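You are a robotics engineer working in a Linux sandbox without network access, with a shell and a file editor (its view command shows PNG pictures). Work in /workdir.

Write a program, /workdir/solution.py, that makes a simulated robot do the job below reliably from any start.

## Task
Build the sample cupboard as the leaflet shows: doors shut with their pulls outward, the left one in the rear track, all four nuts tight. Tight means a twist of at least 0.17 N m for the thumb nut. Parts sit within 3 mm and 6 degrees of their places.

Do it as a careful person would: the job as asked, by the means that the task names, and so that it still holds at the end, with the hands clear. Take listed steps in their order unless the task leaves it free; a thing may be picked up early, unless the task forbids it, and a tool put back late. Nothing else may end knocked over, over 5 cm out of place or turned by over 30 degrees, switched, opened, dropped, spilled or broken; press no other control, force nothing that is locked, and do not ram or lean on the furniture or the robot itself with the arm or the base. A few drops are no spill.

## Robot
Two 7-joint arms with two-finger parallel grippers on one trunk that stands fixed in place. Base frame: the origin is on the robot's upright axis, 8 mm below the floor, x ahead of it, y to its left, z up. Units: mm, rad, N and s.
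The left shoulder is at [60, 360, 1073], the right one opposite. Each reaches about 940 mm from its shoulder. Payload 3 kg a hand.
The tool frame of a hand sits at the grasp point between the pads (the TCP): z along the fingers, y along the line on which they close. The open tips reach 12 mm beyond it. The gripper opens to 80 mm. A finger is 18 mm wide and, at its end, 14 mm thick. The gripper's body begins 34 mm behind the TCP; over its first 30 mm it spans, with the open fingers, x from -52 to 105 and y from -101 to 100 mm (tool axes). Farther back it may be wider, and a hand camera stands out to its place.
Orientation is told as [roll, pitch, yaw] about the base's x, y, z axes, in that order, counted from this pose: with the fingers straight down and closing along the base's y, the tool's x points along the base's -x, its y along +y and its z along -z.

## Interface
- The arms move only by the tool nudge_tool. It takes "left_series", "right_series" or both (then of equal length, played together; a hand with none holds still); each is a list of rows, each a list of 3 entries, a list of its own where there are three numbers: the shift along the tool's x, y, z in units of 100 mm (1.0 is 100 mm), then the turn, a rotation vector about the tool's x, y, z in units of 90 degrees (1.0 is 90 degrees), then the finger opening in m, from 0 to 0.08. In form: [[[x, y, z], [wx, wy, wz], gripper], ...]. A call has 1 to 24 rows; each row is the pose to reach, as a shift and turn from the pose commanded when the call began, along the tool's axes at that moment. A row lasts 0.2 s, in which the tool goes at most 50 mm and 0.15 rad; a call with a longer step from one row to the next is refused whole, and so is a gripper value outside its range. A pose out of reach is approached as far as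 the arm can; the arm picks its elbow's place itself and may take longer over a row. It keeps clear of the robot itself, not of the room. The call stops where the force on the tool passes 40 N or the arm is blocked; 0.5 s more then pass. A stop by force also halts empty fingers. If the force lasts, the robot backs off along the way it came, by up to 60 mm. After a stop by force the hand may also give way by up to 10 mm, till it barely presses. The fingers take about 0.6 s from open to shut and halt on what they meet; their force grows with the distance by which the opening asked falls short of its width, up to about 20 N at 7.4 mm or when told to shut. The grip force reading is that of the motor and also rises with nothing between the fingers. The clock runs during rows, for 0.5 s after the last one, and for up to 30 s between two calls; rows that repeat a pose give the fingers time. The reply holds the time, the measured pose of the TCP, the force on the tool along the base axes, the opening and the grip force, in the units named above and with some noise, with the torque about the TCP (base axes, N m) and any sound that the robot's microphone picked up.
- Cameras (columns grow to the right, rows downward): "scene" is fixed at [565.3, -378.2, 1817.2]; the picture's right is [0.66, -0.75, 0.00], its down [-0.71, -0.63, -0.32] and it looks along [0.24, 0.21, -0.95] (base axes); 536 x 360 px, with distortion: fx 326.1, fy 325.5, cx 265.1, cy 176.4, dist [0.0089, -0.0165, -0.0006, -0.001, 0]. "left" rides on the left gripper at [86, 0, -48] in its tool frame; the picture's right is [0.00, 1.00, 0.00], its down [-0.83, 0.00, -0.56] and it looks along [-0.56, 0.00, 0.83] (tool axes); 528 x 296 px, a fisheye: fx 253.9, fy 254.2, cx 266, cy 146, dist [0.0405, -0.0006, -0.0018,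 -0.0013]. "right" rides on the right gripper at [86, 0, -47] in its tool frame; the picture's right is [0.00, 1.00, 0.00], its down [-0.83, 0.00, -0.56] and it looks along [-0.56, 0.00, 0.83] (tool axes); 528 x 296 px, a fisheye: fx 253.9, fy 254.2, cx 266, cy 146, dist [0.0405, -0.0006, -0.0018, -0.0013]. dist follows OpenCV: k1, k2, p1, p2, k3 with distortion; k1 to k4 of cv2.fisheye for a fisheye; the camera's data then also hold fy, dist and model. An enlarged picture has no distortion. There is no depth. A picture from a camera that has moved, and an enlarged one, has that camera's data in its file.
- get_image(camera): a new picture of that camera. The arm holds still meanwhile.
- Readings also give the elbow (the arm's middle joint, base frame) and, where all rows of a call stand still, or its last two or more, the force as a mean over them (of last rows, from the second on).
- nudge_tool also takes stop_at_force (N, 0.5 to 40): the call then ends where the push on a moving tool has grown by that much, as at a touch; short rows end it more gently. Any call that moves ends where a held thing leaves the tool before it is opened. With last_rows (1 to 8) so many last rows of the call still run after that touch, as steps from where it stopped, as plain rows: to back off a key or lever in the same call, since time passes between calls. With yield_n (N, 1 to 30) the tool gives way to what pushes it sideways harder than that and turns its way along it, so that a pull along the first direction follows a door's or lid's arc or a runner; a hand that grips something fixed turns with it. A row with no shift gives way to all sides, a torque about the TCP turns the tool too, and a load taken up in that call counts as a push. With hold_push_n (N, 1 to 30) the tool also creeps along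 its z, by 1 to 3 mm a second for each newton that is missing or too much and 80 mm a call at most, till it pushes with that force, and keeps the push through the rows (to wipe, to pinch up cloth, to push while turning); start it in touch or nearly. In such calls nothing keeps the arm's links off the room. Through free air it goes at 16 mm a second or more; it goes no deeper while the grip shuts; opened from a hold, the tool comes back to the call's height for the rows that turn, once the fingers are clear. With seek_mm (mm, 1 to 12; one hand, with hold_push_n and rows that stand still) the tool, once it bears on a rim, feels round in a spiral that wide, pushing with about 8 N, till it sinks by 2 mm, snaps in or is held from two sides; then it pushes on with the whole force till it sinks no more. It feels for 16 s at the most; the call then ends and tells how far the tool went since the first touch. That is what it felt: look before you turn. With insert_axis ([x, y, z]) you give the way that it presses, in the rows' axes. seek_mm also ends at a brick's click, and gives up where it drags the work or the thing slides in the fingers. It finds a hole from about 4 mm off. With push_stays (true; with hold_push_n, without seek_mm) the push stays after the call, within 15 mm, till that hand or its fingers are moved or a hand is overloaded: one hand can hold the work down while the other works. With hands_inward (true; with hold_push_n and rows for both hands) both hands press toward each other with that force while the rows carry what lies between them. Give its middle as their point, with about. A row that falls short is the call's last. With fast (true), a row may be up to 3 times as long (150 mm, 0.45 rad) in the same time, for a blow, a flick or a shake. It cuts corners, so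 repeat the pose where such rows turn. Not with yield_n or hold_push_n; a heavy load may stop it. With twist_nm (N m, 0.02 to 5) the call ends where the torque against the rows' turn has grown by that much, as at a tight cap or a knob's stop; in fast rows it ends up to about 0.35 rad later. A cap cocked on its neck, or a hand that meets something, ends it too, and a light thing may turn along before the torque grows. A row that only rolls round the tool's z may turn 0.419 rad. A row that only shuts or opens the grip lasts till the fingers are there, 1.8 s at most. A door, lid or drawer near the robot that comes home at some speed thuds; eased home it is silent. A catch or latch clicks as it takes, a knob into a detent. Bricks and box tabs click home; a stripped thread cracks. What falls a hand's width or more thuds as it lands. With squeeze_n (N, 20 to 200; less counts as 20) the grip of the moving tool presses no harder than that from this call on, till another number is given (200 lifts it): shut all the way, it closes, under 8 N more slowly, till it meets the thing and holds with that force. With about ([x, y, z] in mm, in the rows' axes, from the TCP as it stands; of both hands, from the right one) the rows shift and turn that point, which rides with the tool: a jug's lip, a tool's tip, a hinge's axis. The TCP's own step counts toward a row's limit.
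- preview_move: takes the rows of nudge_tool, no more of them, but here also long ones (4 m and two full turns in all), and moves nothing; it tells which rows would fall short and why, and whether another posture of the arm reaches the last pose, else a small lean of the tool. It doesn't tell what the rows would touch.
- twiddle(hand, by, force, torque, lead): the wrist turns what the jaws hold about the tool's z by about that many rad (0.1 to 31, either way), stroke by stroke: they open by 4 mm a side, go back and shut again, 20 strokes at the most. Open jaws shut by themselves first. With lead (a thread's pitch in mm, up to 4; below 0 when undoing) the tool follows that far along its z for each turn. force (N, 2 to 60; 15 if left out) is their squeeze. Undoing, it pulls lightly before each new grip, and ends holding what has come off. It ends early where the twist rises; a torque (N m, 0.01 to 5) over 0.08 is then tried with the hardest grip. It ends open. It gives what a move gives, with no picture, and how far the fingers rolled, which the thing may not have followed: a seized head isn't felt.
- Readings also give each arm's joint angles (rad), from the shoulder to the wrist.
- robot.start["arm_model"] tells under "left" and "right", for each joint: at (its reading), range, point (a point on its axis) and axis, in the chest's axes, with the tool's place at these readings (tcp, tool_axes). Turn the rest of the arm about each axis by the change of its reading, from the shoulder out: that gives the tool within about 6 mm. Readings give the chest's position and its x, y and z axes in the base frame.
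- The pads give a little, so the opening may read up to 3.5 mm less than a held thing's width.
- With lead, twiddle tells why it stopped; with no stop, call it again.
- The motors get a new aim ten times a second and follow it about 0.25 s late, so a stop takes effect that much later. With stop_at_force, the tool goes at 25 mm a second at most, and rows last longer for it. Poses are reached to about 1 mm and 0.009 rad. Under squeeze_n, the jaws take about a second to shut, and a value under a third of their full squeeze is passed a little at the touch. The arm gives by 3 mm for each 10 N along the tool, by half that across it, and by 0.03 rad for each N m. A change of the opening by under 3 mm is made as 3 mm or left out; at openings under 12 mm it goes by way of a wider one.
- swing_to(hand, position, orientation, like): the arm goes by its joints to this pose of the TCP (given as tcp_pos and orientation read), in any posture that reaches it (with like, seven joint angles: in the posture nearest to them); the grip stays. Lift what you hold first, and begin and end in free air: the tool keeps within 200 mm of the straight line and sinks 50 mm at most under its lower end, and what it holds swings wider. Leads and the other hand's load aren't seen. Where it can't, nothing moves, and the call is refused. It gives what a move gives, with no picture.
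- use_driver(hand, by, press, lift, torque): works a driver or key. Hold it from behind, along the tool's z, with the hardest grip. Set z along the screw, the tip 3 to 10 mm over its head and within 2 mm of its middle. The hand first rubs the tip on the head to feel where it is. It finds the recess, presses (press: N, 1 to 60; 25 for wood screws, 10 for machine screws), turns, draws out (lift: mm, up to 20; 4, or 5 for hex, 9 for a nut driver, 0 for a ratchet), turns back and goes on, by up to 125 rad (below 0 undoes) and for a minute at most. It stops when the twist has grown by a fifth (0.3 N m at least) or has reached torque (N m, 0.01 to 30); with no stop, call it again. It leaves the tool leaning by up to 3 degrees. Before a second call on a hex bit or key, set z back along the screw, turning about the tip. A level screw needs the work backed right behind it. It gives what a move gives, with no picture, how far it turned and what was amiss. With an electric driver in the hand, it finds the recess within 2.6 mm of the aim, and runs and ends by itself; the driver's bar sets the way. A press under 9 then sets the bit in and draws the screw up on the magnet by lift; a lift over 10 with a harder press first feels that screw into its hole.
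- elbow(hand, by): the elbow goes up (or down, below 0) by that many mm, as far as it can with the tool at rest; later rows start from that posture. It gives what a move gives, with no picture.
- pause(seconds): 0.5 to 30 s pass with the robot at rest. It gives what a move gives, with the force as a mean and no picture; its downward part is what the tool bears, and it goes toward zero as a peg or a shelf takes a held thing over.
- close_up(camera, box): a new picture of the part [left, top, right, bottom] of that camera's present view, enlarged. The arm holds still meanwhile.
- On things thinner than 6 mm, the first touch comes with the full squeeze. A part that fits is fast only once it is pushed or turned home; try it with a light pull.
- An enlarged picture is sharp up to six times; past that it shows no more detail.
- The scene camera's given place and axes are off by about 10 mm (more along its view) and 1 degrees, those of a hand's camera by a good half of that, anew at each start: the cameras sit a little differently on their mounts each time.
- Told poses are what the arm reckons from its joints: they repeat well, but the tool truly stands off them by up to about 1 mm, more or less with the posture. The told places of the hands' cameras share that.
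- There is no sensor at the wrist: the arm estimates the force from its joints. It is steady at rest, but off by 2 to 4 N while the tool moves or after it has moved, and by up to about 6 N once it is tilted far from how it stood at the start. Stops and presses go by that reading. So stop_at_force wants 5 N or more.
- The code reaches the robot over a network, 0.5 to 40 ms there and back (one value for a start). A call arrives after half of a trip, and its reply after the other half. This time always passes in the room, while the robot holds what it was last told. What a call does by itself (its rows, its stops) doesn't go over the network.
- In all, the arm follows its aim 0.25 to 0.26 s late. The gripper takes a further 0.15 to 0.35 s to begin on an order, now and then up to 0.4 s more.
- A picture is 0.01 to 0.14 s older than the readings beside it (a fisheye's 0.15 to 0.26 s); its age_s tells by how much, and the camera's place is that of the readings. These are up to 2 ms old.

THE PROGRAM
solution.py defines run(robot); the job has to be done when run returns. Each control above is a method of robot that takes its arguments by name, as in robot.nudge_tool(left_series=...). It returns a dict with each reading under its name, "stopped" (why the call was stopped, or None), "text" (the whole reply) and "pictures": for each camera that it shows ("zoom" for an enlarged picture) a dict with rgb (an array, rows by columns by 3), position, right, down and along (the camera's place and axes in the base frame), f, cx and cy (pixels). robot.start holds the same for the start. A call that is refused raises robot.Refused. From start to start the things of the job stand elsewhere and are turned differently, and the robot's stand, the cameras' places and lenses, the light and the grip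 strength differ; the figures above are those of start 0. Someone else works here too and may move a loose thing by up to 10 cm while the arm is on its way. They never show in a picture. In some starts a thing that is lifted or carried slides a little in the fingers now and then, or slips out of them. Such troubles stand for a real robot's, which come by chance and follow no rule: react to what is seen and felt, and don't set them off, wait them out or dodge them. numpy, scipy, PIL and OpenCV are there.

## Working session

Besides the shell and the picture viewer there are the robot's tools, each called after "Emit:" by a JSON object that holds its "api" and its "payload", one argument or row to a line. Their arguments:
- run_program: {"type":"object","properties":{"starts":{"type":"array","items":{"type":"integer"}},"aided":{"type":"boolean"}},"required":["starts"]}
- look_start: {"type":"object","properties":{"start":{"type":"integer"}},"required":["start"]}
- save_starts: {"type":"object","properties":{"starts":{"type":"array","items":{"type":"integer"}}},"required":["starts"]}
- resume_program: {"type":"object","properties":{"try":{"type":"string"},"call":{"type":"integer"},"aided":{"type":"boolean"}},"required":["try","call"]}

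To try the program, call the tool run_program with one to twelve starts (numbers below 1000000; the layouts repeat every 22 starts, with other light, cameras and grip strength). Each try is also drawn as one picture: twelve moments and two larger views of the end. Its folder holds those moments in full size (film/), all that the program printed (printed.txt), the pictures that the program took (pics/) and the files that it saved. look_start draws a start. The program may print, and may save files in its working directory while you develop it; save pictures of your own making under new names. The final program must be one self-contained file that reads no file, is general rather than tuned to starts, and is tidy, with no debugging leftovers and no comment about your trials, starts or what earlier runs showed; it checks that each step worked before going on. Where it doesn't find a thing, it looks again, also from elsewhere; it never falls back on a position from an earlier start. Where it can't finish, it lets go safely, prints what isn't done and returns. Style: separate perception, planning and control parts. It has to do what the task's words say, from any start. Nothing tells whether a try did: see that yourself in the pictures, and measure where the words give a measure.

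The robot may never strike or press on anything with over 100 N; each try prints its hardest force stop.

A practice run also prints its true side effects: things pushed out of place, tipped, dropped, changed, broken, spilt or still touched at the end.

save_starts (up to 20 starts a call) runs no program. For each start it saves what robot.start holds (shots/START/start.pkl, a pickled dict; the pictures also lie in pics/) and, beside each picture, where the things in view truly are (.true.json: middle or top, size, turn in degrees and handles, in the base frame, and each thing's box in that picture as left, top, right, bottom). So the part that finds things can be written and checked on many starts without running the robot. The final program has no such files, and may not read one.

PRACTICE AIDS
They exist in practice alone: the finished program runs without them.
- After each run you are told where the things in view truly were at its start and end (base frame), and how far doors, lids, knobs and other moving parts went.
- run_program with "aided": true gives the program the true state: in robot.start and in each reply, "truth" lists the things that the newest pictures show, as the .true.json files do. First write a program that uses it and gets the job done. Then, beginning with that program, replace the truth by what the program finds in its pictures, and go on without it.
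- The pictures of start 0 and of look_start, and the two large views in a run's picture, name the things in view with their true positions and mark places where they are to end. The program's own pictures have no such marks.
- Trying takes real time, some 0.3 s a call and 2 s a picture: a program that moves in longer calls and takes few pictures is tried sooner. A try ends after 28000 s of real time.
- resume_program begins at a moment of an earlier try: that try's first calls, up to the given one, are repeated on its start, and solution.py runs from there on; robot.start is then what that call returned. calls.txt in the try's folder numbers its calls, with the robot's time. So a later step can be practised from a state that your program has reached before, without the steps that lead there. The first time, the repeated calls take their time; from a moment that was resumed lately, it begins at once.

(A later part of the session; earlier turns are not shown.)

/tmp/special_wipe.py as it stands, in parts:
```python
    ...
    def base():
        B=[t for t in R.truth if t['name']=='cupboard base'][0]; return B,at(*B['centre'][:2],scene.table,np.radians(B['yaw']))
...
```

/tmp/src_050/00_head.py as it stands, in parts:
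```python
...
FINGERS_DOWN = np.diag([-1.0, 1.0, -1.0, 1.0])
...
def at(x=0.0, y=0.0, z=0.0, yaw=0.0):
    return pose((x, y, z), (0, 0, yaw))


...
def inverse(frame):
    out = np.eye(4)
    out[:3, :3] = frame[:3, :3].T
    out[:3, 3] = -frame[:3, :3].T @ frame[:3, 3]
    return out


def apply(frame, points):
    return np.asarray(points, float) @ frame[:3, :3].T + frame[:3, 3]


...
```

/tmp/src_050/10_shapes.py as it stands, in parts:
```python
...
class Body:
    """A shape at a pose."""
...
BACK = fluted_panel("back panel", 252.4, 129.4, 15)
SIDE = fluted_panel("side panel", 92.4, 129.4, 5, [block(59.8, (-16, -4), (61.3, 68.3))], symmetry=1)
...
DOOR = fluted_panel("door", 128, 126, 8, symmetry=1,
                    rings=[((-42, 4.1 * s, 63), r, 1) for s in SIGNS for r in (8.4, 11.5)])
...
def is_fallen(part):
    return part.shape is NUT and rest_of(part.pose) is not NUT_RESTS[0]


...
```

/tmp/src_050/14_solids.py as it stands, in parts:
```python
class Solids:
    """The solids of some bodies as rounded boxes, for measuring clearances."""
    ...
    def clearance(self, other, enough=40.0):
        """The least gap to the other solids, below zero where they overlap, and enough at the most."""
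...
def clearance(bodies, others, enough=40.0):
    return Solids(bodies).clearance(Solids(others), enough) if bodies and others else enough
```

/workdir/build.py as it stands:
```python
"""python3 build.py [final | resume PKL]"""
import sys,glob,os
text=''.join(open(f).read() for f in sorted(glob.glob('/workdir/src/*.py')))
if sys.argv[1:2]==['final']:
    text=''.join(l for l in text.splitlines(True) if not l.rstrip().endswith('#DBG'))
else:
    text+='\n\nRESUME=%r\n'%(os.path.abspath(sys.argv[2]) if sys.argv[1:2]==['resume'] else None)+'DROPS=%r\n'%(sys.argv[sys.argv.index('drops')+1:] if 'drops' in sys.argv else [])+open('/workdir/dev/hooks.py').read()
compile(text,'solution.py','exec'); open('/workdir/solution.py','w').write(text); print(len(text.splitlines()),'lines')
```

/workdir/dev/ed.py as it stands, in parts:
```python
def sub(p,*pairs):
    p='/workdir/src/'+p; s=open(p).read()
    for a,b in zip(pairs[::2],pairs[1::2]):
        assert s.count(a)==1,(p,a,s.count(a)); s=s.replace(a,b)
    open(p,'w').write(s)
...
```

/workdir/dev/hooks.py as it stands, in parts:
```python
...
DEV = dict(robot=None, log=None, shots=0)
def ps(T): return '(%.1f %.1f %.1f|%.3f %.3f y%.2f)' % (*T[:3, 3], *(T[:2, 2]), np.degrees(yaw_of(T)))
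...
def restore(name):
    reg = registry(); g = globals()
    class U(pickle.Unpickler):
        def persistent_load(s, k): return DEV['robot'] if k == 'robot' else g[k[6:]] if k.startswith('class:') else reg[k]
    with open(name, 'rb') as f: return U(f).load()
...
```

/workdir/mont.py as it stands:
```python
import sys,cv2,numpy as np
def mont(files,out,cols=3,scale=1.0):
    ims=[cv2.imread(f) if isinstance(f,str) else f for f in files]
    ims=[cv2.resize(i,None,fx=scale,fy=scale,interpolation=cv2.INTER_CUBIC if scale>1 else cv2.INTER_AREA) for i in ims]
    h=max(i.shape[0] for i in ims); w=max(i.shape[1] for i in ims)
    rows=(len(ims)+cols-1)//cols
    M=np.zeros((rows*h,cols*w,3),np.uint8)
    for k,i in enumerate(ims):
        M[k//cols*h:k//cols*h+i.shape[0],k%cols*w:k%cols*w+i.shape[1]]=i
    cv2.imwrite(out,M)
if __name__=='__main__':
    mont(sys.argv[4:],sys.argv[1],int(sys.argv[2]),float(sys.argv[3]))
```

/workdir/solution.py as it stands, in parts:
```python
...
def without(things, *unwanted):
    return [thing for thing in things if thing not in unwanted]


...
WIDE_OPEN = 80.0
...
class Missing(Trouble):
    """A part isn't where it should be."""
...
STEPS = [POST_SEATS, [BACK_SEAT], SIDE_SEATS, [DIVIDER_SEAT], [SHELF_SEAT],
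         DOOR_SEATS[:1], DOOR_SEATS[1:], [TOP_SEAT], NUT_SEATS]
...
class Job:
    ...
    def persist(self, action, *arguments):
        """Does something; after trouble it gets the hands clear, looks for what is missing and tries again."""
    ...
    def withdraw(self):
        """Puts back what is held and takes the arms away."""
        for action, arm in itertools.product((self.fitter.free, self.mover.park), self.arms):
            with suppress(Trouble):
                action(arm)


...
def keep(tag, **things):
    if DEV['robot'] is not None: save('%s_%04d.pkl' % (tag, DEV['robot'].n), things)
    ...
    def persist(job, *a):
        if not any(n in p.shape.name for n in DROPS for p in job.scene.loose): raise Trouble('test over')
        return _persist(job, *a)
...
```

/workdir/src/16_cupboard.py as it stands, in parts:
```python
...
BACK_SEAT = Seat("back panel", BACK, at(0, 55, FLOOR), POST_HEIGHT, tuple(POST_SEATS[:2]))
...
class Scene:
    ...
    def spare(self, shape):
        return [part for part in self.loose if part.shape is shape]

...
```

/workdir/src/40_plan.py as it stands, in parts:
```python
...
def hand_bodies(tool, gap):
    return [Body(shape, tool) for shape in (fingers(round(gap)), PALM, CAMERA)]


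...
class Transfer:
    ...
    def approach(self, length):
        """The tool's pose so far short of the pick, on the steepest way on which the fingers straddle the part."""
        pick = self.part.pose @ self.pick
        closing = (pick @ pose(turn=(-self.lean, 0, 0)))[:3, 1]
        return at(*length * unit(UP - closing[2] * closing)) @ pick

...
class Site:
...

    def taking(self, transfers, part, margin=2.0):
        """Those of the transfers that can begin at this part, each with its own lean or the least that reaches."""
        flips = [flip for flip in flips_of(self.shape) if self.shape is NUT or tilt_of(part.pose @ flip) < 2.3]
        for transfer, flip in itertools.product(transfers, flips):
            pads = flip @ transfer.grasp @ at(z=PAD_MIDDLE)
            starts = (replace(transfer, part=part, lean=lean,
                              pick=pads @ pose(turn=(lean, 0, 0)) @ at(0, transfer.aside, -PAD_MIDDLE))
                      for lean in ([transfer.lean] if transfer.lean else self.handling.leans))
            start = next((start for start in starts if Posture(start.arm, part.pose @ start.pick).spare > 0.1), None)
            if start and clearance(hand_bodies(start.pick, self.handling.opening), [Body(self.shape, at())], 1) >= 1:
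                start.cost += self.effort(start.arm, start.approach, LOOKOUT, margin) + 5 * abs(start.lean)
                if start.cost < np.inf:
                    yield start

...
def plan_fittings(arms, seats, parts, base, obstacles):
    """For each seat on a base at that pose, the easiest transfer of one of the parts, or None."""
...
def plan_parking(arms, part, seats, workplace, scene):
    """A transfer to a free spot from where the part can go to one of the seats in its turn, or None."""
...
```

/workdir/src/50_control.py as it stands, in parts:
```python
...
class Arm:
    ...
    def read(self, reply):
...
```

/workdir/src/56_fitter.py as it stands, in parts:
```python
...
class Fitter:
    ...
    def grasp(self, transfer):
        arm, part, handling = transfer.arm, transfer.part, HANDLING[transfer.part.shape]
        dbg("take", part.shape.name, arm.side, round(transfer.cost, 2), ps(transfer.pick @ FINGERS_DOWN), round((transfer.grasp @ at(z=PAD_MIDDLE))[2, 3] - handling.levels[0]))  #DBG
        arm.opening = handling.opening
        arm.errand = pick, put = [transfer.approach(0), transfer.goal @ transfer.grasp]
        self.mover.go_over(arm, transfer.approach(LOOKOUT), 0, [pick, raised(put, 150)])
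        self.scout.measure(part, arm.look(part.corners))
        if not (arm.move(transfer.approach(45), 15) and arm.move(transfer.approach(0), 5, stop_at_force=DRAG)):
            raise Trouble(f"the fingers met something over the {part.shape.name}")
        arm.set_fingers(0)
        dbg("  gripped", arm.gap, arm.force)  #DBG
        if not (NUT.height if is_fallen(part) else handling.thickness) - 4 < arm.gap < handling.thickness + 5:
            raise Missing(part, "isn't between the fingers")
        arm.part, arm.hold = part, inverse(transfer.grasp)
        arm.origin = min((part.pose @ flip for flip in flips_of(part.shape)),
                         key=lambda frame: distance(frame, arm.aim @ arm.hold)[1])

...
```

View /tmp/m.png

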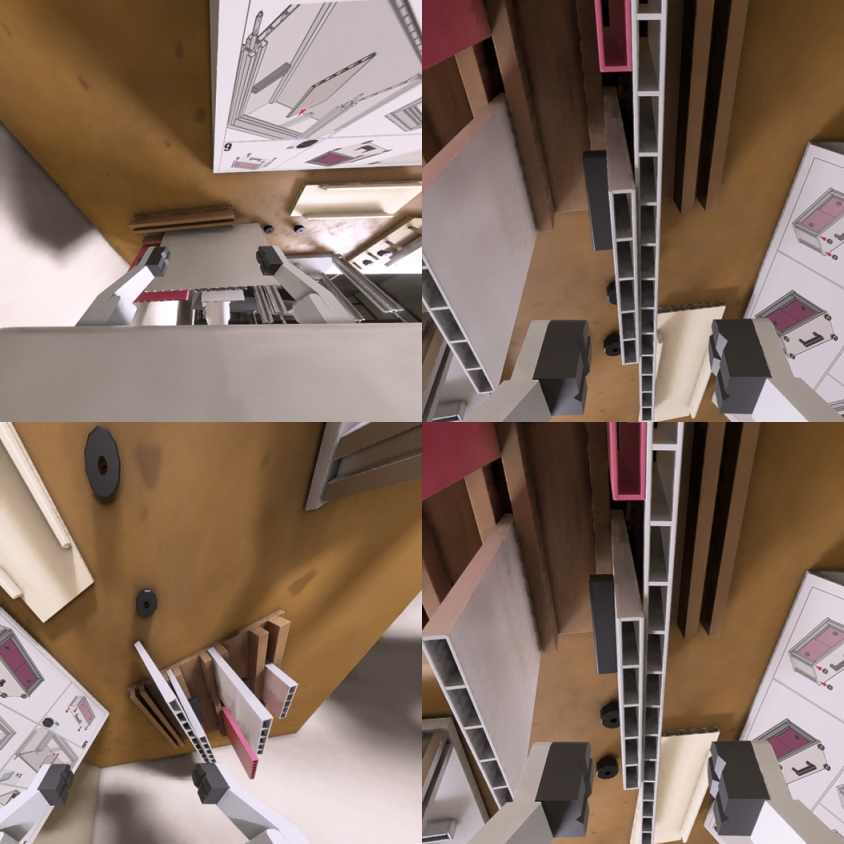

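```bash
cd /workdir; sed -n 420,600p src/40_plan.py; cat src/14_solids.py; grep -n "def fingers" -B3 -A22 src/12_robot.py; ls runs/053_start253/*.pkl | tr '\n' ' '; cat dev/hooks.py
```

```text
    place = raised(base @ seat.pose, seat.drop)
    found = cheapest_first(site.putting(site.all_transfers(seat.shape is NUT), place, seat.hover - seat.drop))
    return list({(transfer.arm, id(transfer.grasp)): transfer for transfer in found[::-1]}.values())[::-1]


def plan_fittings(arms, seats, parts, base, obstacles):
    """For each seat on a base at that pose, the easiest transfer of one of the parts, or None."""
    site = Site(arms, seats[0].shape, obstacles)
    sources = {part: Site(arms, part.shape, without(obstacles, part)) for part in parts if not is_fallen(part)}
    plans = {}
    for seat in seats:
        ends = seatings(site, seat, base)
        transfers = [transfer for part in sources for transfer in sources[part].taking(ends, part)]
        plans[seat] = site.first_with_route(transfers, seat.hover - seat.drop)
    return plans


def plan_dragging(arms, scene, workplace):
    """The easiest way to draw the base to the workplace, by the top if that is on; or None."""
    part = scene.fitted.get(TOP_SEAT, scene.base)
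    place = workplace @ inverse(scene.base.pose) @ part.pose
    site = Site(arms, part.shape, without(scene.obstacles, *scene.cupboard))
    return next(iter(cheapest_first(site.putting(site.taking(site.all_transfers(), part), place, 0))), None)


def wipes(seat, press):
    """The tool's stops, seen from the base, for each way to wipe a door shut.

    The open jaws straddle the top's edge, at an angle at which the lower pad, not the
    fingertip, meets the door. It leans the door on the rail behind and drags it outwards.
    """
    outwards, depth = np.sign(seat.pose[0, 3]), seat.give + press
    stops = [(0, -22, 8), (0, -5, 0), (0, depth, 0), (WIPE, depth, 0), (WIPE, -5, 0), (WIPE, -22, 8)]
    for (tilt, level), x, yaw in itertools.product(((0.55, 118), (0.6, 119)), (75, 85, 65, 95), even_turns(2)):
        touch = (pose((outwards * x, seat.pose[1, 3] + DOOR.low[1], level), (tilt, 0, 0))
                 @ at(0, WIDE_OPEN / 2, FINGER_TIP, yaw) @ FINGERS_DOWN)
        yield [at(outwards * aside, inwards, up) @ touch for aside, inwards, up in stops]


def plan_wiping(arms, scene, seat, base, press=0.0, most=np.inf):
    """The arm that wipes a door shut with the least strain, under most, on a base at that pose; and its stops."""
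    cupboard = [Body(body.shape, base @ inverse(scene.base.pose) @ body.pose)
                for body in without(scene.cupboard, scene.fitted[seat])]
    spaces = [Space(arm, cupboard + without(scene.obstacles, *scene.cupboard), WIDE_OPEN) for arm in arms]
    best = None
    for space, (rank, wipe) in itertools.product(spaces, enumerate(wipes(seat, press))):
        stops = [base @ stop for stop in wipe]
        strain = max(space.strain(stop, 1.5) for stop in stops) + 0.01 * rank
        if strain < most and space.can_leave(stops[0], 1.5) and space.can_leave(stops[-1], 1.5):
            best, most = (space.arm, stops), strain
    return best


# ======================================================================
# Planning: where to look from
# ======================================================================

STANDS = ((150, 190), (210, 190), (270, 210), (330, 240), (410, 270))    # a camera's distance and height


@dataclass(eq=False)
class Station:
    """A tool pose for looking at something from a bearing."""
    tool: np.ndarray
    bearing: float
    worth: float

    def worth_beside(self, others):
        """What it adds to the best match among other stations."""
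        return self.worth * max(other.worth * (0.02 + abs(np.sin(self.bearing - other.bearing))) for other in others)


def plan_stations(space, probes, blockers, stands):
    """For each bearing, the best tool pose from which the camera sees some of each set of points."""
    camera, points = space.arm.camera, np.concatenate(probes)
    splits = np.cumsum([len(probe) for probe in probes])[:-1]
    middle = np.mean([(probe.min(0) + probe.max(0)) / 2 for probe in probes], axis=0)
    stations = []
    for bearing in even_turns(24):
        options = []
        for (reach, height), swivel, pitch in itertools.product(stands, (0, 0.45, -0.45), (0.3, 0)):
            tool = (at(*middle, yaw=bearing) @ at(-reach, 0, height, swivel) @ pose(turn=(0, -pitch, 0))
                    @ FINGERS_DOWN @ at(*-camera.mount[:3, 3]))
            if len(options) < 5 and space.strain(tool, 2 * TRAVEL_GAP) < 1:
                shares = [seen.mean() for seen in np.split(camera.would_see(tool, points, blockers), splits)]
                options.append(Station(tool, bearing, np.prod(shares) ** (1 / len(shares)) / np.hypot(reach, height)))
        stations += sorted((option for option in options if option.worth > 0), key=lambda option: option.worth)[-1:]
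    return stations


def probes_on(*bodies):
    """Some points on the bodies' edges."""
    points = np.concatenate([apply(body.pose, body.shape.edges_from(np.array([1e3, 0, 1e3]))[0]) for body in bodies])
    return points[np.random.default_rng(0).permutation(len(points))[:80]]


# ======================================================================
# Planning: room to work in
# ======================================================================

EASY_REACH = 740.0
EDGE_GAP = 8.0          # kept to the table's front edge
OVERHANG = 30.0         # how far the cupboard may stand over it at a pinch
NUT_ROOM = 35.0         # what a tilted hand needs between a nut and the cupboard
CREEP = 6.0             # how far the cupboard may shift while it is worked on
RACK_PLAY = 40.0        # how far the rack may be drawn nearer to reach its last panel
LYING_POST = pose((-POST_HEIGHT / 2, 0, POST.high[0]), (0, np.pi / 2, 0))


def obstacles_at(seat, base, scene):
    """What will stand on the table, with the base at that pose, when it is the seat's turn."""
    done = [other for step in itertools.takewhile(lambda step: seat not in step, STEPS) for other in step]
    return ([Body(BASE, base), *scene.fixtures, *scene.room] + [Body(other.shape, base @ other.pose) for other in done]
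            + [part for part in scene.loose if all(part.shape is not other.shape for other in done)])


def overreach(arms, points):
    reach = np.array([np.linalg.norm((points - arm.shoulder)[:, :2], axis=1) for arm in arms])
    return ((reach - EASY_REACH).clip(0) / 60) ** 2


def swept(body, frame):
    return [Body(body.shape, between_frame) for between_frame in between(body.pose, frame, 25, 0.1)]


def is_in_the_way(nut, base, workplace):
    return clearance([nut], [Body(BASE, workplace)]) < NUT_ROOM or clearance([nut], swept(base, workplace)) < 6


def can_wait(arms, part, seats, workplace, scene):
    """Whether the part can go to one of the seats in its turn, even if the cupboard has crept towards it by then."""
    base = at(*CREEP * unit((part.middle - workplace[:3, 3])[:2])) @ workplace
    obstacles = obstacles_at(seats[0], base, scene)
    return scene.is_on_table(part) and any(plan_fittings(arms, seats, [part], base, obstacles).values())


def plan_workplace(arms, scene, movable):
    """Where to draw the base so that both arms reach it and the shelf; the movable nuts may make way."""
    base = scene.base
    others = without(scene.obstacles, *scene.cupboard, *movable, scene.room[0])
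    gaps = [min(NUT_ROOM, clearance([base], [other]) - 0.5) for other in others]

    shelf, = scene.spare(SHELF)
    room = 120 + 50 * np.sqrt(overreach(arms, shelf.middle[None] - (50, 0, 0)).min())

    def cost(frame):
        there = [Body(BASE, frame)]
        length, angle = distance(base.pose, frame)
        return (overreach(arms, apply(frame, np.c_[ROD_PLACES, np.zeros(4)])).sum()
                + ((room - clearance(there, [shelf], room)) / 25) ** 2
                + ((80 - clearance(there, without(scene.spare(NUT), *movable), 80)) / 20) ** 2
                + 0.3 * sum(clearance(there, [nut]) < NUT_ROOM for nut in movable) + 0.002 * length + angle)

    frames = []
    for aside, yaw in itertools.product(range(-100, 101, 20), (0, -0.07, 0.07, -0.15, 0.15)):
        frame = spun(at(*aside * scene.corner[:3, 1]) @ base.pose, yaw)
        spare = scene.edge_gap(Body(BASE, frame)) - EDGE_GAP
        frames += [at(*-ahead * scene.corner[:3, 0]) @ frame for ahead in np.linspace(min(0, spare), spare, 8)]
    for frame in sorted(frames, key=cost):
        if (all(clearance([Body(BASE, frame)], [other]) >= gap for other, gap in zip(others, gaps))
                and clearance(swept(base, frame), others) >= min(6.0, *gaps) and plan_dragging(arms, scene, frame)):
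            return frame
    return base.pose


def nearby_workplaces(scene, merit=lambda frame: 0):
    """Poses to which the cupboard can be drawn, the nearest and those of most merit first."""
    base, others = scene.base, without(scene.obstacles, *scene.cupboard, scene.room[0])
    frames = [base.pose @ at(*shift) for shift in itertools.product(range(-120, 121, 10), repeat=2)]
    for frame in sorted(frames, key=lambda frame: distance(base.pose, frame)[0] / 4 - merit(frame)):
        if (scene.edge_gap(Body(BASE, frame)) > -OVERHANG
                and clearance(swept(base, frame), others) >= clearance([base], others, 6) - 0.01):
            yield frame


def plan_retreat(arms, scene, nut, seat):
    """A way to draw the cupboard clear of a nut at its foot, with the nut's seat still in reach; or None."""
    def room(frame):
        return clearance([Body(BASE, frame)], [nut], 1.5 * NUT_ROOM)

    for frame in nearby_workplaces(scene, room):
class Solids:
    """The solids of some bodies as rounded boxes, for measuring clearances."""

    def __init__(self, bodies):
        self.centres = np.concatenate([apply(b.pose, b.shape.solids.mean(1)) for b in bodies])
        self.axes = np.concatenate([np.broadcast_to(b.pose[:3, :3].T, (len(b.shape.solids), 3, 3)) for b in bodies])
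        self.radii = np.concatenate([b.shape.rounding for b in bodies])
        sizes = np.concatenate([b.shape.solids[:, 1] - b.shape.solids[:, 0] for b in bodies])
        self.halves = sizes / 2 - self.radii[:, None]
        self.reach = (np.abs(self.axes) * self.halves[:, :, None]).sum(1) + self.radii[:, None]

    def nearest(self, chosen, points):
        """The point of each chosen box that is nearest to a point."""
        axes, centres, halves = self.axes[chosen], self.centres[chosen], self.halves[chosen]
        local = np.einsum("nij,nj->ni", axes, points - centres).clip(-halves, halves)
        return centres + np.einsum("nij,ni->nj", axes, local)

    def clearance(self, other, enough=40.0):
        """The least gap to the other solids, below zero where they overlap, and enough at the most."""
        apart = np.abs(self.centres[:, None] - other.centres) - self.reach[:, None] - other.reach
        mine, theirs = np.nonzero((apart < enough).all(2))
        if not len(mine):
            return enough
        there = other.centres[theirs]
        for _ in range(3):
            here = self.nearest(mine, there)
            there = other.nearest(theirs, here)
        crossed = np.cross(self.axes[mine][:, :, None], other.axes[theirs][:, None]).reshape(-1, 9, 3)
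        ways = np.concatenate([self.axes[mine], other.axes[theirs], crossed, (there - here)[:, None]], axis=1)
        ways = unit(ways + 1e-6 * UP)
        gaps = np.abs(np.einsum("nkj,nj->nk", ways, other.centres[theirs] - self.centres[mine]))
        for solids, chosen in ((self, mine), (other, theirs)):
            gaps -= (np.abs(ways @ solids.axes[chosen].transpose(0, 2, 1)) * solids.halves[chosen][:, None]).sum(2)
            gaps -= solids.radii[chosen][:, None]
        return min(enough, gaps.max(1).min())


def clearance(bodies, others, enough=40.0):
    return Solids(bodies).clearance(Solids(others), enough) if bodies and others else enough


24-
25-
26-@cache
27:def fingers(gap):
28-    return Shape("fingers", [block(width, (s * (gap / 2 + inner), s * (gap / 2 + outer)), z) for s in SIGNS
29-                             for width, inner, outer, z in ((18, 0, 14, (PAD_REAR, FINGER_TIP)),
30-                                                            (20, 7, 21, (-14, -5)), (22, 7, 27, (-34, -14)))])
31-
32-
33-@cache
34-def finger_marks(gap):
35-    """The edges of the fingertips that the hand's own camera sees clearly."""
36-    lines = [((9, 1, FINGER_TIP), (9, 13, FINGER_TIP)), ((9, 9.1, PAD_REAR), (9, 9.1, 9)),
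37-             ((9, 14, PAD_REAR), (9, 14, 8)), ((-9, 0, PAD_REAR), (-9, 7, PAD_REAR)),
38-             ((9, 0, PAD_REAR), (9, 8, PAD_REAR))]
39-    return Shape("finger marks", [block(1, 1, (-60, -59))],
40-                 lines=[[(x, s * (gap / 2 + y), z) for x, y, z in line] for s in SIGNS for line in lines])
41-
42-
43-class Chain:
44-    """An arm's joints, from the model that the robot tells."""
45-
46-    def __init__(self, model, chest, tool):
47-        self.zero, self.tool = np.array(model["at"]), tool
48-        self.points, self.axes = apply(chest, model["point"]), unit(np.array(model["axis"]) @ chest[:3, :3].T)
49-        self.ranges = np.array(model["range"])
runs/053_start253/inspect_0253.pkl runs/053_start253/inspect_0305.pkl runs/053_start253/inspect_0357.pkl runs/053_start253/inspect_0398.pkl runs/053_start253/job_0077.pkl runs/053_start253/job_0253.pkl runs/053_start253/job_0305.pkl runs/053_start253/job_0357.pkl runs/053_start253/job_0398.pkl runs/053_start253/log.pkl runs/053_start253/measure_0083.pkl runs/053_start253/measure_0106.pkl runs/053_start253/measure_0134.pkl runs/053_start253/measure_0157.pkl runs/053_start253/measure_0180.pkl runs/053_start253/measure_0181.pkl runs/053_start253/measure_0192.pkl runs/053_start253/measure_0205.pkl runs/053_start253/measure_0261.pkl runs/053_start253/measure_0312.pkl runs/053_start253/measure_0363.pkl runs/053_start253/measure_0405.pkl runs/053_start253/measure_0438.pkl runs/053_start253/measure_0458.pkl runs/053_start253/measure_0490.pkl runs/053_start253/measure_0524.pkl runs/053_start253/measure_0551.pkl runs/053_start253/measure_0573.pkl runs/053_start253/measure_0595.pkl runs/053_start253/sight_0224.pkl runs/053_start253/sight_0280.pkl runs/053_start253/sight_0331.pkl runs/053_start253/sight_0382.pkl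 runs/053_start253/tumbled_0434.pkl runs/053_start253/tumbled_0547.pkl # dev only
import sys, os, time, pickle, traceback
sys.path.insert(0, '/workdir/dev'); sys.path.insert(0, '/workdir')
from log import Logged, load
from mont import mont
cv2.setNumThreads(1)
np.set_printoptions(precision=2, suppress=True, linewidth=200)
K6 = np.array([1, 1, 1, 1e3, 1e3, 1e3])
DEV = dict(robot=None, log=None, shots=0)
def ps(T): return '(%.1f %.1f %.1f|%.3f %.3f y%.2f)' % (*T[:3, 3], *(T[:2, 2]), np.degrees(yaw_of(T)))
def dbg(*a):
    r = DEV['robot']
    if r is None:
        if DEV.get('loud'): print(*a)
        return
    print('[%d %.0fs c%.0f]' % (r.n, r.clock, time.process_time()), *a, file=DEV['log'], flush=True)
def registry():
    g = globals(); reg = {}
    for k, v in list(g.items()):
        if isinstance(v, Shape) and k.isupper(): reg['shape:' + v.name] = v
    for step in STEPS:
        for seat in step: reg['seat:' + seat.name] = seat
    return reg
def _view_state(v):
    d = {k: x for k, x in v.__dict__.items() if k not in ('edges', 'edge_distances', 'image')}
    return d
def _view_set(v, d):
    v.__dict__.update(d); v.image = cv2.GaussianBlur(np.float32(cv2.imread(d['file'])[:, :, ::-1]), (0, 0), 0.6)
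_view_init = View.__init__
def _view_new(v, picture, *a, **k):
    _view_init(v, picture, *a, **k); v.file = picture.get('file')
View.__init__, View.__getstate__, View.__setstate__ = _view_new, _view_state, _view_set
def save(name, obj):
    ids = {id(v): k for k, v in registry().items()}; g = globals()
    class P(pickle.Pickler):
        def persistent_id(s, o):
            if isinstance(o, Logged): return 'robot'
            if isinstance(o, type) and g.get(o.__name__) is o and o.__module__ == Shape.__module__: return 'class:' + o.__name__
            return ids.get(id(o))
    with open(name, 'wb') as f: P(f).dump(obj)
def restore(name):
    reg = registry(); g = globals()
    class U(pickle.Unpickler):
        def persistent_load(s, k): return DEV['robot'] if k == 'robot' else g[k[6:]] if k.startswith('class:') else reg[k]
    with open(name, 'rb') as f: return U(f).load()
def keep(tag, **things):
    if DEV['robot'] is not None: save('%s_%04d.pkl' % (tag, DEV['robot'].n), things)
def draw(view, bodies, others=(), k=1):
    im = cv2.resize(np.clip(view.image, 0, 255).astype(np.uint8)[:, :, ::-1], None, fx=k, fy=k, interpolation=cv2.INTER_CUBIC).copy()
    for b in bodies:
        o = Outline(b, view, [c for c in [*bodies, *others] if c is not b])
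        if not len(o): continue
        o.find_edges(4); s = o.matches(np.zeros(len(o)), 0.9)[1]
        for p, q in zip(o.pixels, s):
            x, y = np.round((p + .5) * k - .5).astype(int); im[y:y + 2, x:x + 2] = (0, 255, 0) if q > 0.4 else (0, 0, 255)
    return im
NAMES = {'cupboard base': BASE, 'corner post': POST, 'back panel': BACK, 'side panel': SIDE, 'sliding door': DOOR, 'divider panel': DIVIDER, 'lipped shelf': SHELF, 'cupboard top': TOP, 'thumb nut': NUT}
def check(bodies, truth):
    return [int(min([np.linalg.norm(b.middle - t['centre']) for b in bodies if b.shape is NAMES[t['name']]], default=999) + .5) for t in truth if t['name'] in NAMES]
Job.cramped = False; Arm.awkward = []; Arm.errand = []
_run = run
def run(robot):
    DEV['robot'] = Logged(robot); DEV['log'] = open('dbg.txt', 'w')
    try:
        if RESUME: DEV['robot'].n = int(RESUME[-8:-4]); resume(restore(RESUME))
        else: _run(DEV['robot'])
    except Exception:
        dbg(traceback.format_exc()); print(traceback.format_exc()[-100:])
    dbg('end')
def extra(r): return {k: v for k, v in r.items() if k not in ('text', 'pictures', 'truth', 'stopped', 'clock') and not k.startswith(('left_', 'right_', 'chest'))}
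def resume(D):
    job = D['job']
    for arm in job.arms: arm.read(DEV['robot'].start)
    mend(job)
    if os.path.exists('/workdir/dev/special.py'): exec(open('/workdir/dev/special.py').read(), globals()); return special(job)
    job.build(); job.withdraw()
def blockers(arm, tool, gap, obstacles, margin, load=None):
    P = Posture(arm, tool)
    if P.spare < 0: return ['posture %.0f b%.2f r%.2f' % (P.stretch, P.bend, P.spare_roll)]
    return ['%s/%s %.0f' % (b.shape.name, o.shape.name, c) for b in P.bodies(gap) + ([Body(load.shape, tool @ load.pose)] if load else []) for o in obstacles for c in [clearance([b], [o])] if c < margin]
def why(arms, part, place, obstacles, square=False, n=6):
    others = without(obstacles, part); out = []; o = HANDLING[part.shape].opening
    for T in Site(arms, part.shape, others).all_transfers(square):
        for yaw in even_turns(part.shape.symmetry or 2):
            a, b = blockers(T.arm, part.pose @ T.grasp, o, others, 2), blockers(T.arm, place @ at(yaw=yaw) @ T.grasp, o, others, 1)
            out.append((-min([9] + [-50 if x.startswith('posture') else float(x.split()[-1]) for x in a + b]), '%s %.2f %s pick %s put %s' % (T.arm.side, T.cost, ps(T.grasp @ FINGERS_DOWN), a[:3], b[:3])))
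    print(len(out), 'options'); [print('  ', o[1]) for o in sorted(out)[:n]]
def where(e): return '>'.join(f.name for f in traceback.extract_tb(e.__traceback__)[1:])
def mend(job):
    if len(job.scene.room) < 3: job.scene.furnish(job.scene.corner)
    if not hasattr(job, 'entered'): job.entered = []
    if not hasattr(job, 'done'):
        job.done = list(job.scene.fitted); job.workplace = job.worker = None
    for a in job.arms:
        a.awkward = []
        if not hasattr(a, 'chain'):
            class R: start = pickle.load(open('/workdir/shots/0/start.pkl', 'rb'))
            b = Link(R).arms[SIDES.index(a.side)]; a.chain, a.roll_range, a.homes, a.wall = b.chain, b.roll_range, b.homes, job.scene.corner
            if not hasattr(a, 'joints'):
                a.joints = b.joints
                for f in between(b.tool, a.aim, 20, 0.07): a.joints = a.chain.reach(a.joints, f)[0]
def nut_truth(arm): return [(t['centre'][2], t['yaw']) for t in getattr(DEV['robot'], 'truth', None) or [] if t['name'] == 'thumb nut' and np.hypot(*(np.array(t['centre']) - arm.tool[:3, 3])[:2]) < 25]

if globals().get('DROPS'):
    _travel, _dropped, _rng, _persist = Arm.travel, [], np.random.default_rng(), Job.persist
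    def travel(arm, frames):
        p = arm.part
        if p and any(n in p.shape.name for n in DROPS) and p not in _dropped and len(frames) > 8:
            _dropped.append(p); _travel(arm, frames[:int(len(frames) * _rng.uniform(0.3, 1.0))])
            arm.opening = 60; arm.follow([arm.aim] * 3); arm.set_fingers(0)
        return _travel(arm, frames)
    def persist(job, *a):
        if not any(n in p.shape.name for n in DROPS for p in job.scene.loose): raise Trouble('test over')
        return _persist(job, *a)
    Arm.travel, Job.persist = travel, persist
```

```bash
cd /workdir; sed -n 600,682p src/40_plan.py; grep -n "keep(" src/*; cat > /tmp/e.py <<'E'
exec(open('/workdir/dev/ed.py').read())
sub('40_plan.py','''            if start and clearance(hand_bodies(start.pick, self.handling.opening), [Body(self.shape, at())], 1) >= 1:
''','''            if start and self.grips_alone(start):
''','''    def taking(self, transfers, part, margin=2.0):
''','''    def grips_alone(self, transfer):
        """Whether the open hand fits round the part, and the fingers shut on nothing else."""
        hand = hand_bodies(transfer.pick, self.handling.opening)
        shut = Solids(hand_bodies(transfer.approach(0), self.handling.thickness)[:1])
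        return (clearance(hand, [Body(self.shape, at())], 1) >= 1
                and shut.clearance(self.spaces[transfer.arm].obstacles, 0.5) >= 0.5)

    def taking(self, transfers, part, margin=2.0):
''')
E
python3 /tmp/e.py; cat > /tmp/t.py <<'E'
exec(open('/workdir/dev/vis.py').read())
DEV['loud']=1
job=restore('runs/053_start253/job_0398.pkl')['job']
D=restore('runs/053_start253/measure_0458.pkl'); print(D.keys())
scene=D['scene']; part=scene.spare(BACK)[0]; print(ps(part.pose), is_fallen(part))
t=time.time()
p=plan_fittings(job.arms,[BACK_SEAT],[part],scene.base.pose,scene.obstacles); print(p[BACK_SEAT] and ps(p[BACK_SEAT].grasp@FINGERS_DOWN), time.time()-t)
T=plan_parking(job.arms,part,[BACK_SEAT],scene.base.pose,scene); print(T and (ps(T.grasp@FINGERS_DOWN),ps(T.goal),T.cost,T.lean,T.aside), time.time()-t)
for b in scene.loose:
    if b.shape in (SIDE,DOOR): c=apply(inverse(part.pose),b.corners); print(b.shape.name,c.min(0),c.max(0))
print(BACK.low,BACK.high)
E
python3 /tmp/t.py
```

```text
    for frame in nearby_workplaces(scene, room):
        if (room(frame) > room(scene.base.pose) + 8
                and seatings(Site(arms, NUT, obstacles_at(seat, frame, scene)), seat, frame)):
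            return plan_dragging(arms, scene, frame)
    return None


def plan_door_access(arms, scene, seat):
    """A way to draw the cupboard to where a door can be wiped shut with ease; or None."""
    for frame in nearby_workplaces(scene):
        if plan_wiping(arms, scene, seat, frame, most=0.6):
            return plan_dragging(arms, scene, frame)
    return None


def free_sockets(scene, part):
    """Where a panel may be left in the rack, or the top on its bearer: (pose, crampedness)."""
    carrier, = (body for body in scene.fixtures if body.shape is (BEARER if part.shape is TOP else RACK))
    offsets = np.linspace(*span(2 * RACK.high[0] - part.shape.high[0]), 7)
    slots = [at(x, y, RACK_FLOOR) for y in RACK_SLOTS for x in offsets]
    for socket in [at(z=BEARER.height)] if part.shape is TOP else slots:
        gap = clearance([Body(part.shape, carrier.pose @ socket)], without(scene.things, part, carrier))
        if gap > 4:
            yield carrier.pose @ socket, 4 / gap


def free_spots(scene, part, workplace):
    """Where a part may be left clear of all things, and of the base's way to the workplace: (pose, crampedness)."""
    if TOP_SEAT in scene.fitted:
        for spot in (scene.fitted[TOP_SEAT].pose @ at(100 * s, 0, 11) for s in SIGNS):
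            if clearance([Body(part.shape, spot)], scene.loose) > 20:
                yield spot, 0.0
    others = without(scene.obstacles, part, *scene.cupboard, scene.room[0])
    racks = [Body(RACK, rack.pose @ at(y=-RACK_PLAY)) for rack in others if rack.shape is RACK]
    neighbours = [(Solids([Body(BASE, workplace)]), 55, 130), (Solids(others + swept(scene.base, workplace)), 12, 35),
                  (Solids(racks), -RACK_PLAY / 4, 30), (Solids(scene.room[1:]), 40, 110)]    # least and wished gap
    aside = apply(inverse(scene.corner), scene.extent)[:, 1]
    brink, safe = (32 if is_fallen(part) else 0, 100) if part.shape is NUT else (-8, 25)    # gaps to the table's edge
    rest = LYING_POST if part.shape is POST and tilt_of(part.pose) > 0.8 else at()
    for ahead, y, yaw in itertools.product(range(24, 420, 12), np.arange(aside.min() - 30, aside.max() + 30, 20),
                                           [0] if part.shape is NUT else (0, 0.25, -0.25, np.pi / 2)):
        there = Body(part.shape, at(*apply(scene.corner, (ahead, y, 0)), yaw=yaw_of(workplace) + yaw) @ rest)
        solids, wants = Solids([there]), [max(0.0, safe - scene.edge_gap(there)) / (safe - brink)]
        for neighbour, least, wish in neighbours:
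            if max(wants) < 1:
                wants.append((wish - solids.clearance(neighbour, wish)) / (wish - least))
        if max(wants) < 1:
            yield there.pose, np.square(wants).sum()


def plan_parking(arms, part, seats, workplace, scene):
    """A transfer to a free spot from where the part can go to one of the seats in its turn, or None."""
    def leads_on(transfer):
        return not is_fallen(transfer.outcome) or any(now.taking(tippings(arms, transfer.outcome), transfer.outcome))

    def beginnings():
        yield now.taking(tippings(arms, part) if is_fallen(part) else now.all_transfers(), part)
        yield itertools.islice(now.taking(cheapest_first(extractions(arms, part)), part, 1.0), 150)

    def spots_for(starts):
        rated = []
        for spot, cramped in choice if starts and ends else ():
            beyond = overreach({start.arm for start in starts}, spot[None, :3, 3]).min()
            if beyond < 4:
                rated.append((cramped + beyond + distance(part.pose, spot)[0] / 1000, spot))
        return [spot for _, spot in sorted(rated, key=lambda rating: rating[0])]

    now = Site(arms, part.shape, without(scene.obstacles, part))
    later = Site(arms, part.shape, without(obstacles_at(seats[0], workplace, scene), part))
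    ends = cheapest_first(end for seat in seats for end in seatings(later, seat, workplace))
    choice = list(free_sockets(scene, part) if part.shape in (TOP, *PANELS) else free_spots(scene, part, workplace))
    for starts in map(cheapest_first, beginnings()):
        for dearest, spot in itertools.product((1.0, np.inf), spots_for(starts)):
            if any(end.cost < dearest for end in later.taking(ends, Body(part.shape, spot))):
                transfers = itertools.islice(filter(leads_on, now.putting(starts, spot, LOOKOUT)), 60)
                transfer = now.first_with_route([t for t in transfers if t.cost < starts[0].cost + dearest], LOOKOUT)
                if transfer:
                    return transfer
    return None


src/32_fallen.py:160:        keep("tumbled", views=earlier + views, part=body, scene=scene)  #DBG
src/54_survey.py:111:            keep("facing", views=views, part=top, scene=self.scene)  #DBG
src/54_survey.py:126:        keep("measure", views=views, part=part, scene=self.scene)  #DBG
src/54_survey.py:182:        keep("sight", views=views, part=part, scene=scene, tool=tool, seat=seat, offsets=offsets)  #DBG
src/54_survey.py:201:            keep("inspect", views=views, part=part, scene=self.scene)  #DBG
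src/54_survey.py:213:        keep("doors", views=views, scene=self.scene)  #DBG
src/60_job.py:159:                keep("job", job=self)  #DBG
src/60_job.py:162:        keep("job", job=self)  #DBG
dict_keys(['views', 'part', 'scene'])
(673.4 561.9 755.8|-0.166 -0.060 y110.66) False
None 0.24744749069213867
('(-87.2 0.0 105.8|-0.293 0.000 y180.00)', '(708.3 580.2 755.3|-0.001 0.000 y111.00)', np.float64(0.43326921039013877), np.float64(0.003813621804249392), 4.804695081546713) 5.187950849533081
side panel [-61.15  56.59  14.13] [ 31.48 100.13 145.21]
side panel [-60.63  -4.57   3.14] [ 32.03  38.66 134.24]
door [63.08 58.45 14.62] [191.22  89.49 140.24]
door [63.53 -2.73  3.62] [191.75  28.26 129.34]
[-126.2   -4.     0. ] [126.2   4.  129.4]
```

```bash
cd /workdir && cat > /tmp/e.py <<'E'
exec(open('/workdir/dev/ed.py').read())
sub('56_fitter.py','''            raise Missing(part, "isn't between the fingers")
''','''            arm.awkward.append(pick)
            raise Missing(part, "isn't between the fingers")
''')
E
python3 /tmp/e.py; cat > dev/special.py <<'E'
def special(job):
    scene=restore('/workdir/runs/053_start253/measure_0458.pkl')['scene']
    done=[s for s in scene.fitted]
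    job.scene.__dict__.update(scene.__dict__)
    for a in job.arms: a.aim=a.tool; a.opening=min(a.gap,WIDE_OPEN); a.part=None
    for step in STEPS[1:3]:
        while seats := without(step, *job.done):
            keep("job", job=job)
            job.persist(job.advance, seats)
    job.withdraw()
E
python3 build.py resume runs/053_start253/job_0398.pkl; sed -n '452,457p' runs/053_start253/calls.txt; grep -n RESUME solution.py | head
```

```text
3234 lines
452 666.1 s nudge_tool
453 667.4 s pause
454 667.4 s close_up
455 669.6 s preview_move
456 674.2 s nudge_tool
457 675.4 s pause
3118:RESUME='/workdir/runs/053_start253/job_0398.pkl'
3184:        if RESUME: DEV['robot'].n = int(RESUME[-8:-4]); resume(restore(RESUME))
```

Emit:
{"api": "resume_program", "payload": {
  "try": "053_start253",
  "call": 454,
  "aided": true
}}

```text
start 253: the program ran to its end; ended at 882 s after 163 calls; force stops 0; side effects: none; picture: runs/054_start253/film.png
truly, at the start (base frame, mm): cupboard base middle [655.0, 217.0, 831.0], turned -76.0 degrees; corner post middle [651.0, 6.0, 823.0], turned -77.0 degrees; corner post middle [710.0, 20.0, 823.0], turned -77.0 degrees; corner post middle [768.0, 33.0, 823.0], turned -77.0 degrees; corner post middle [827.0, 46.0, 823.0], turned -77.0 degrees; back panel middle [685.0, 636.0, 820.0], turned -69.0 degrees; side panel middle [592.0, 515.0, 820.0], turned -69.0 degrees; sliding door middle [547.0, 649.0, 818.0], turned -69.0 degrees; side panel middle [650.0, 537.0, 820.0], turned -69.0 degrees; sliding door middle [604.0, 672.0, 818.0], turned -69.0 degrees; divider panel middle [522.0, 541.0, 789.0], turned -69.0 degrees; lipped shelf middle [849.0, 270.0, 758.0], turned -73.0 degrees; cupboard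 top middle [838.0, -119.0, 779.0], turned -157.0 degrees; thumb nut middle [588.0, 426.0, 754.0], turned -103.0 degrees; thumb nut middle [497.0, 281.0, 754.0], turned -37.0 degrees; thumb nut middle [539.0, 145.0, 754.0], turned 23.0 degrees
truly, at the end (base frame, mm): cupboard base middle [563.0, 213.0, 831.0], turned -72.0 degrees; corner post middle [657.0, 101.0, 827.0], turned -72.0 degrees; corner post middle [574.0, 358.0, 827.0], turned -162.0 degrees; corner post middle [469.0, 324.0, 827.0], turned 18.0 degrees; corner post middle [552.0, 68.0, 827.0], turned 18.0 degrees; back panel middle [615.0, 230.0, 827.0], turned -72.0 degrees; side panel middle [522.0, 334.0, 827.0], turned 18.0 degrees; sliding door middle [547.0, 650.0, 818.0], turned -69.0 degrees; side panel middle [602.0, 90.0, 827.0], turned -162.0 degrees; sliding door middle [602.0, 670.0, 818.0], turned -69.0 degrees; divider panel middle [523.0, 541.0, 789.0], turned -69.0 degrees; lipped shelf middle [849.0, 270.0, 758.0], turned -73.0 degrees; cupboard top middle [838.0, -119.0, 779.0], turned -157.0 degrees; thumb nut middle [721.0, 411.0, 754.0], turned 50.0 degrees; thumb nut middle [743.0, 329.0, 754.0], turned -110.0 degrees; thumb nut middle [660.0, -59.0, 754.0], turned 41.0 degrees
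```

```bash
cd /workdir; W=140 dev/d 054_start253 | head -32; rm dev/special.py; python3 build.py final; cp solution.py /tmp/final_055.py; awk 'length>120' solution.py | head; grep -nE "dbg|keep\(|truth|DBG|open\(|pickle" solution.py | head; python3 - <<'E'
import ast,re,collections
s=open('/workdir/solution.py').read(); t=ast.parse(s)
names=[]
for n in ast.walk(t):
    if isinstance(n,(ast.FunctionDef,ast.ClassDef)): names.append(n.name)
for n in t.body:
    if isinstance(n,ast.Assign):
        for x in ast.walk(n):
            if isinstance(x,ast.Name) and isinstance(x.ctx,ast.Store) and x.id.isupper(): names.append(x.id)
    if isinstance(n,(ast.Import,ast.ImportFrom)): names+=[a.asname or a.name for a in n.names]
c=collections.Counter(re.findall(r'\w+',s)); print([n for n in names if c[n]<2])
E
sed -n 1,45p solution.py
```

```text
398 aside (673.4 561.9 755.8|-0.166 -0.060 y110.66) (708.3 580.2 755.3|-0.001 0.000 y111.00)
398 take back panel left 0.43 (-87.2 -4.8 105.8|-0.293 -0.004 y180.00) 0
404 measured back panel 0.95 [-0.56 2.35 -0.19 3.13 -2.44 7.5]
408 gripped 8.1 [-0.2 -1.9 1.7]
409 lifted 8.1 [-1.3 -0.5 0.6]
415 align [-0.21 0.03] [0.07 0.4]
416 enter [0 0] -6.2 [-1.7 -1.9 0.8]
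418 sunk 0.6 [-1.7 -0.9 3.2] [0.08 -0.21 0.09]
421 == back panel
421 take back panel left 0.04 (0.0 0.0 105.9|0.000 0.000 y180.00) 0
425 measured back panel 0.9 [-0.45 0.98 0.12 6.25 0.31 2.26]
429 gripped 8.1 [-1.5 -1.4 2.]
430 lifted 8.1 [-1.5 -0.5 1.1]
437 station right 30 1.3 6
442 station right 120 1.6 5
446 tracked 0.82 [-1.1 -0.27 -0.48 0.86 1.23 -1.83]
446 adjusted 0.85 0.86 [-0.2 0.01 0.3 -0.11 0.77 -0.46]
446 held [1.03 0.31 -0.37 0.77 -8.02 -2.67]
446 facing False
450 align [-0.34 -0.52] [0.34 0.76]
453 align [-0.32 -0.41] [0.47 0.97]
454 enter [0 0] -5.2 [0.1 -1. 1.3]
457 sunk 0.2 [-0.4 -0.2 6.5] [-0.43 0.08 0.23]
462 tracked 0.83 [1.23 0.52 0.69 3.1 -1.11 1.23]
462 inspected 0.9 [-0.15 0.25 -0.06 -4.45 1.92 6.53]
462 == left side panel
462 take side panel left 0.75 (0.4 0.0 113.9|0.149 0.000 y0.00) 8
468 measured side panel 0.87 [-1.75 3.34 -0.46 3.15 1.86 -11.56]
472 gripped 8.1 [-1.3 -0.5 3.6]
473 lifted 8.1 [-1.1 -1.3 1.4]
478 station right 45 1.5 6
483 station right 120 1.7 5
3070 lines
['__len__']
"""Builds the sample cupboard with two arms.

The file has five parts: geometry, the kit's shapes, perception, planning and
control; the job at its end ties them together. Units are mm, rad, N and s.
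A pose is a 4 x 4 matrix; unless said otherwise it is given in the base frame.
"""
import itertools
import random
from contextlib import suppress
from dataclasses import dataclass, field, replace
from functools import cache, cached_property, partial

import cv2
import numpy as np
from scipy.spatial import cKDTree
from scipy.spatial.transform import Rotation

# ======================================================================
# Geometry
# ======================================================================

UP = np.array([0.0, 0.0, 1.0])
SIDES = ("left", "right")
FINGERS_DOWN = np.diag([-1.0, 1.0, -1.0, 1.0])


def pose(shift=(0, 0, 0), turn=(0, 0, 0)):
    """The pose with this position and rotation vector."""
    out = np.eye(4)
    out[:3, :3] = cv2.Rodrigues(np.array(turn, float))[0]
    out[:3, 3] = shift
    return out


def at(x=0.0, y=0.0, z=0.0, yaw=0.0):
    return pose((x, y, z), (0, 0, yaw))


def along(point, z, y):
    """A pose at a point, with these axes."""
    frame = pose(point)
    frame[:3, :3] = np.array([np.cross(y, z), y, z]).T
    return frame
```

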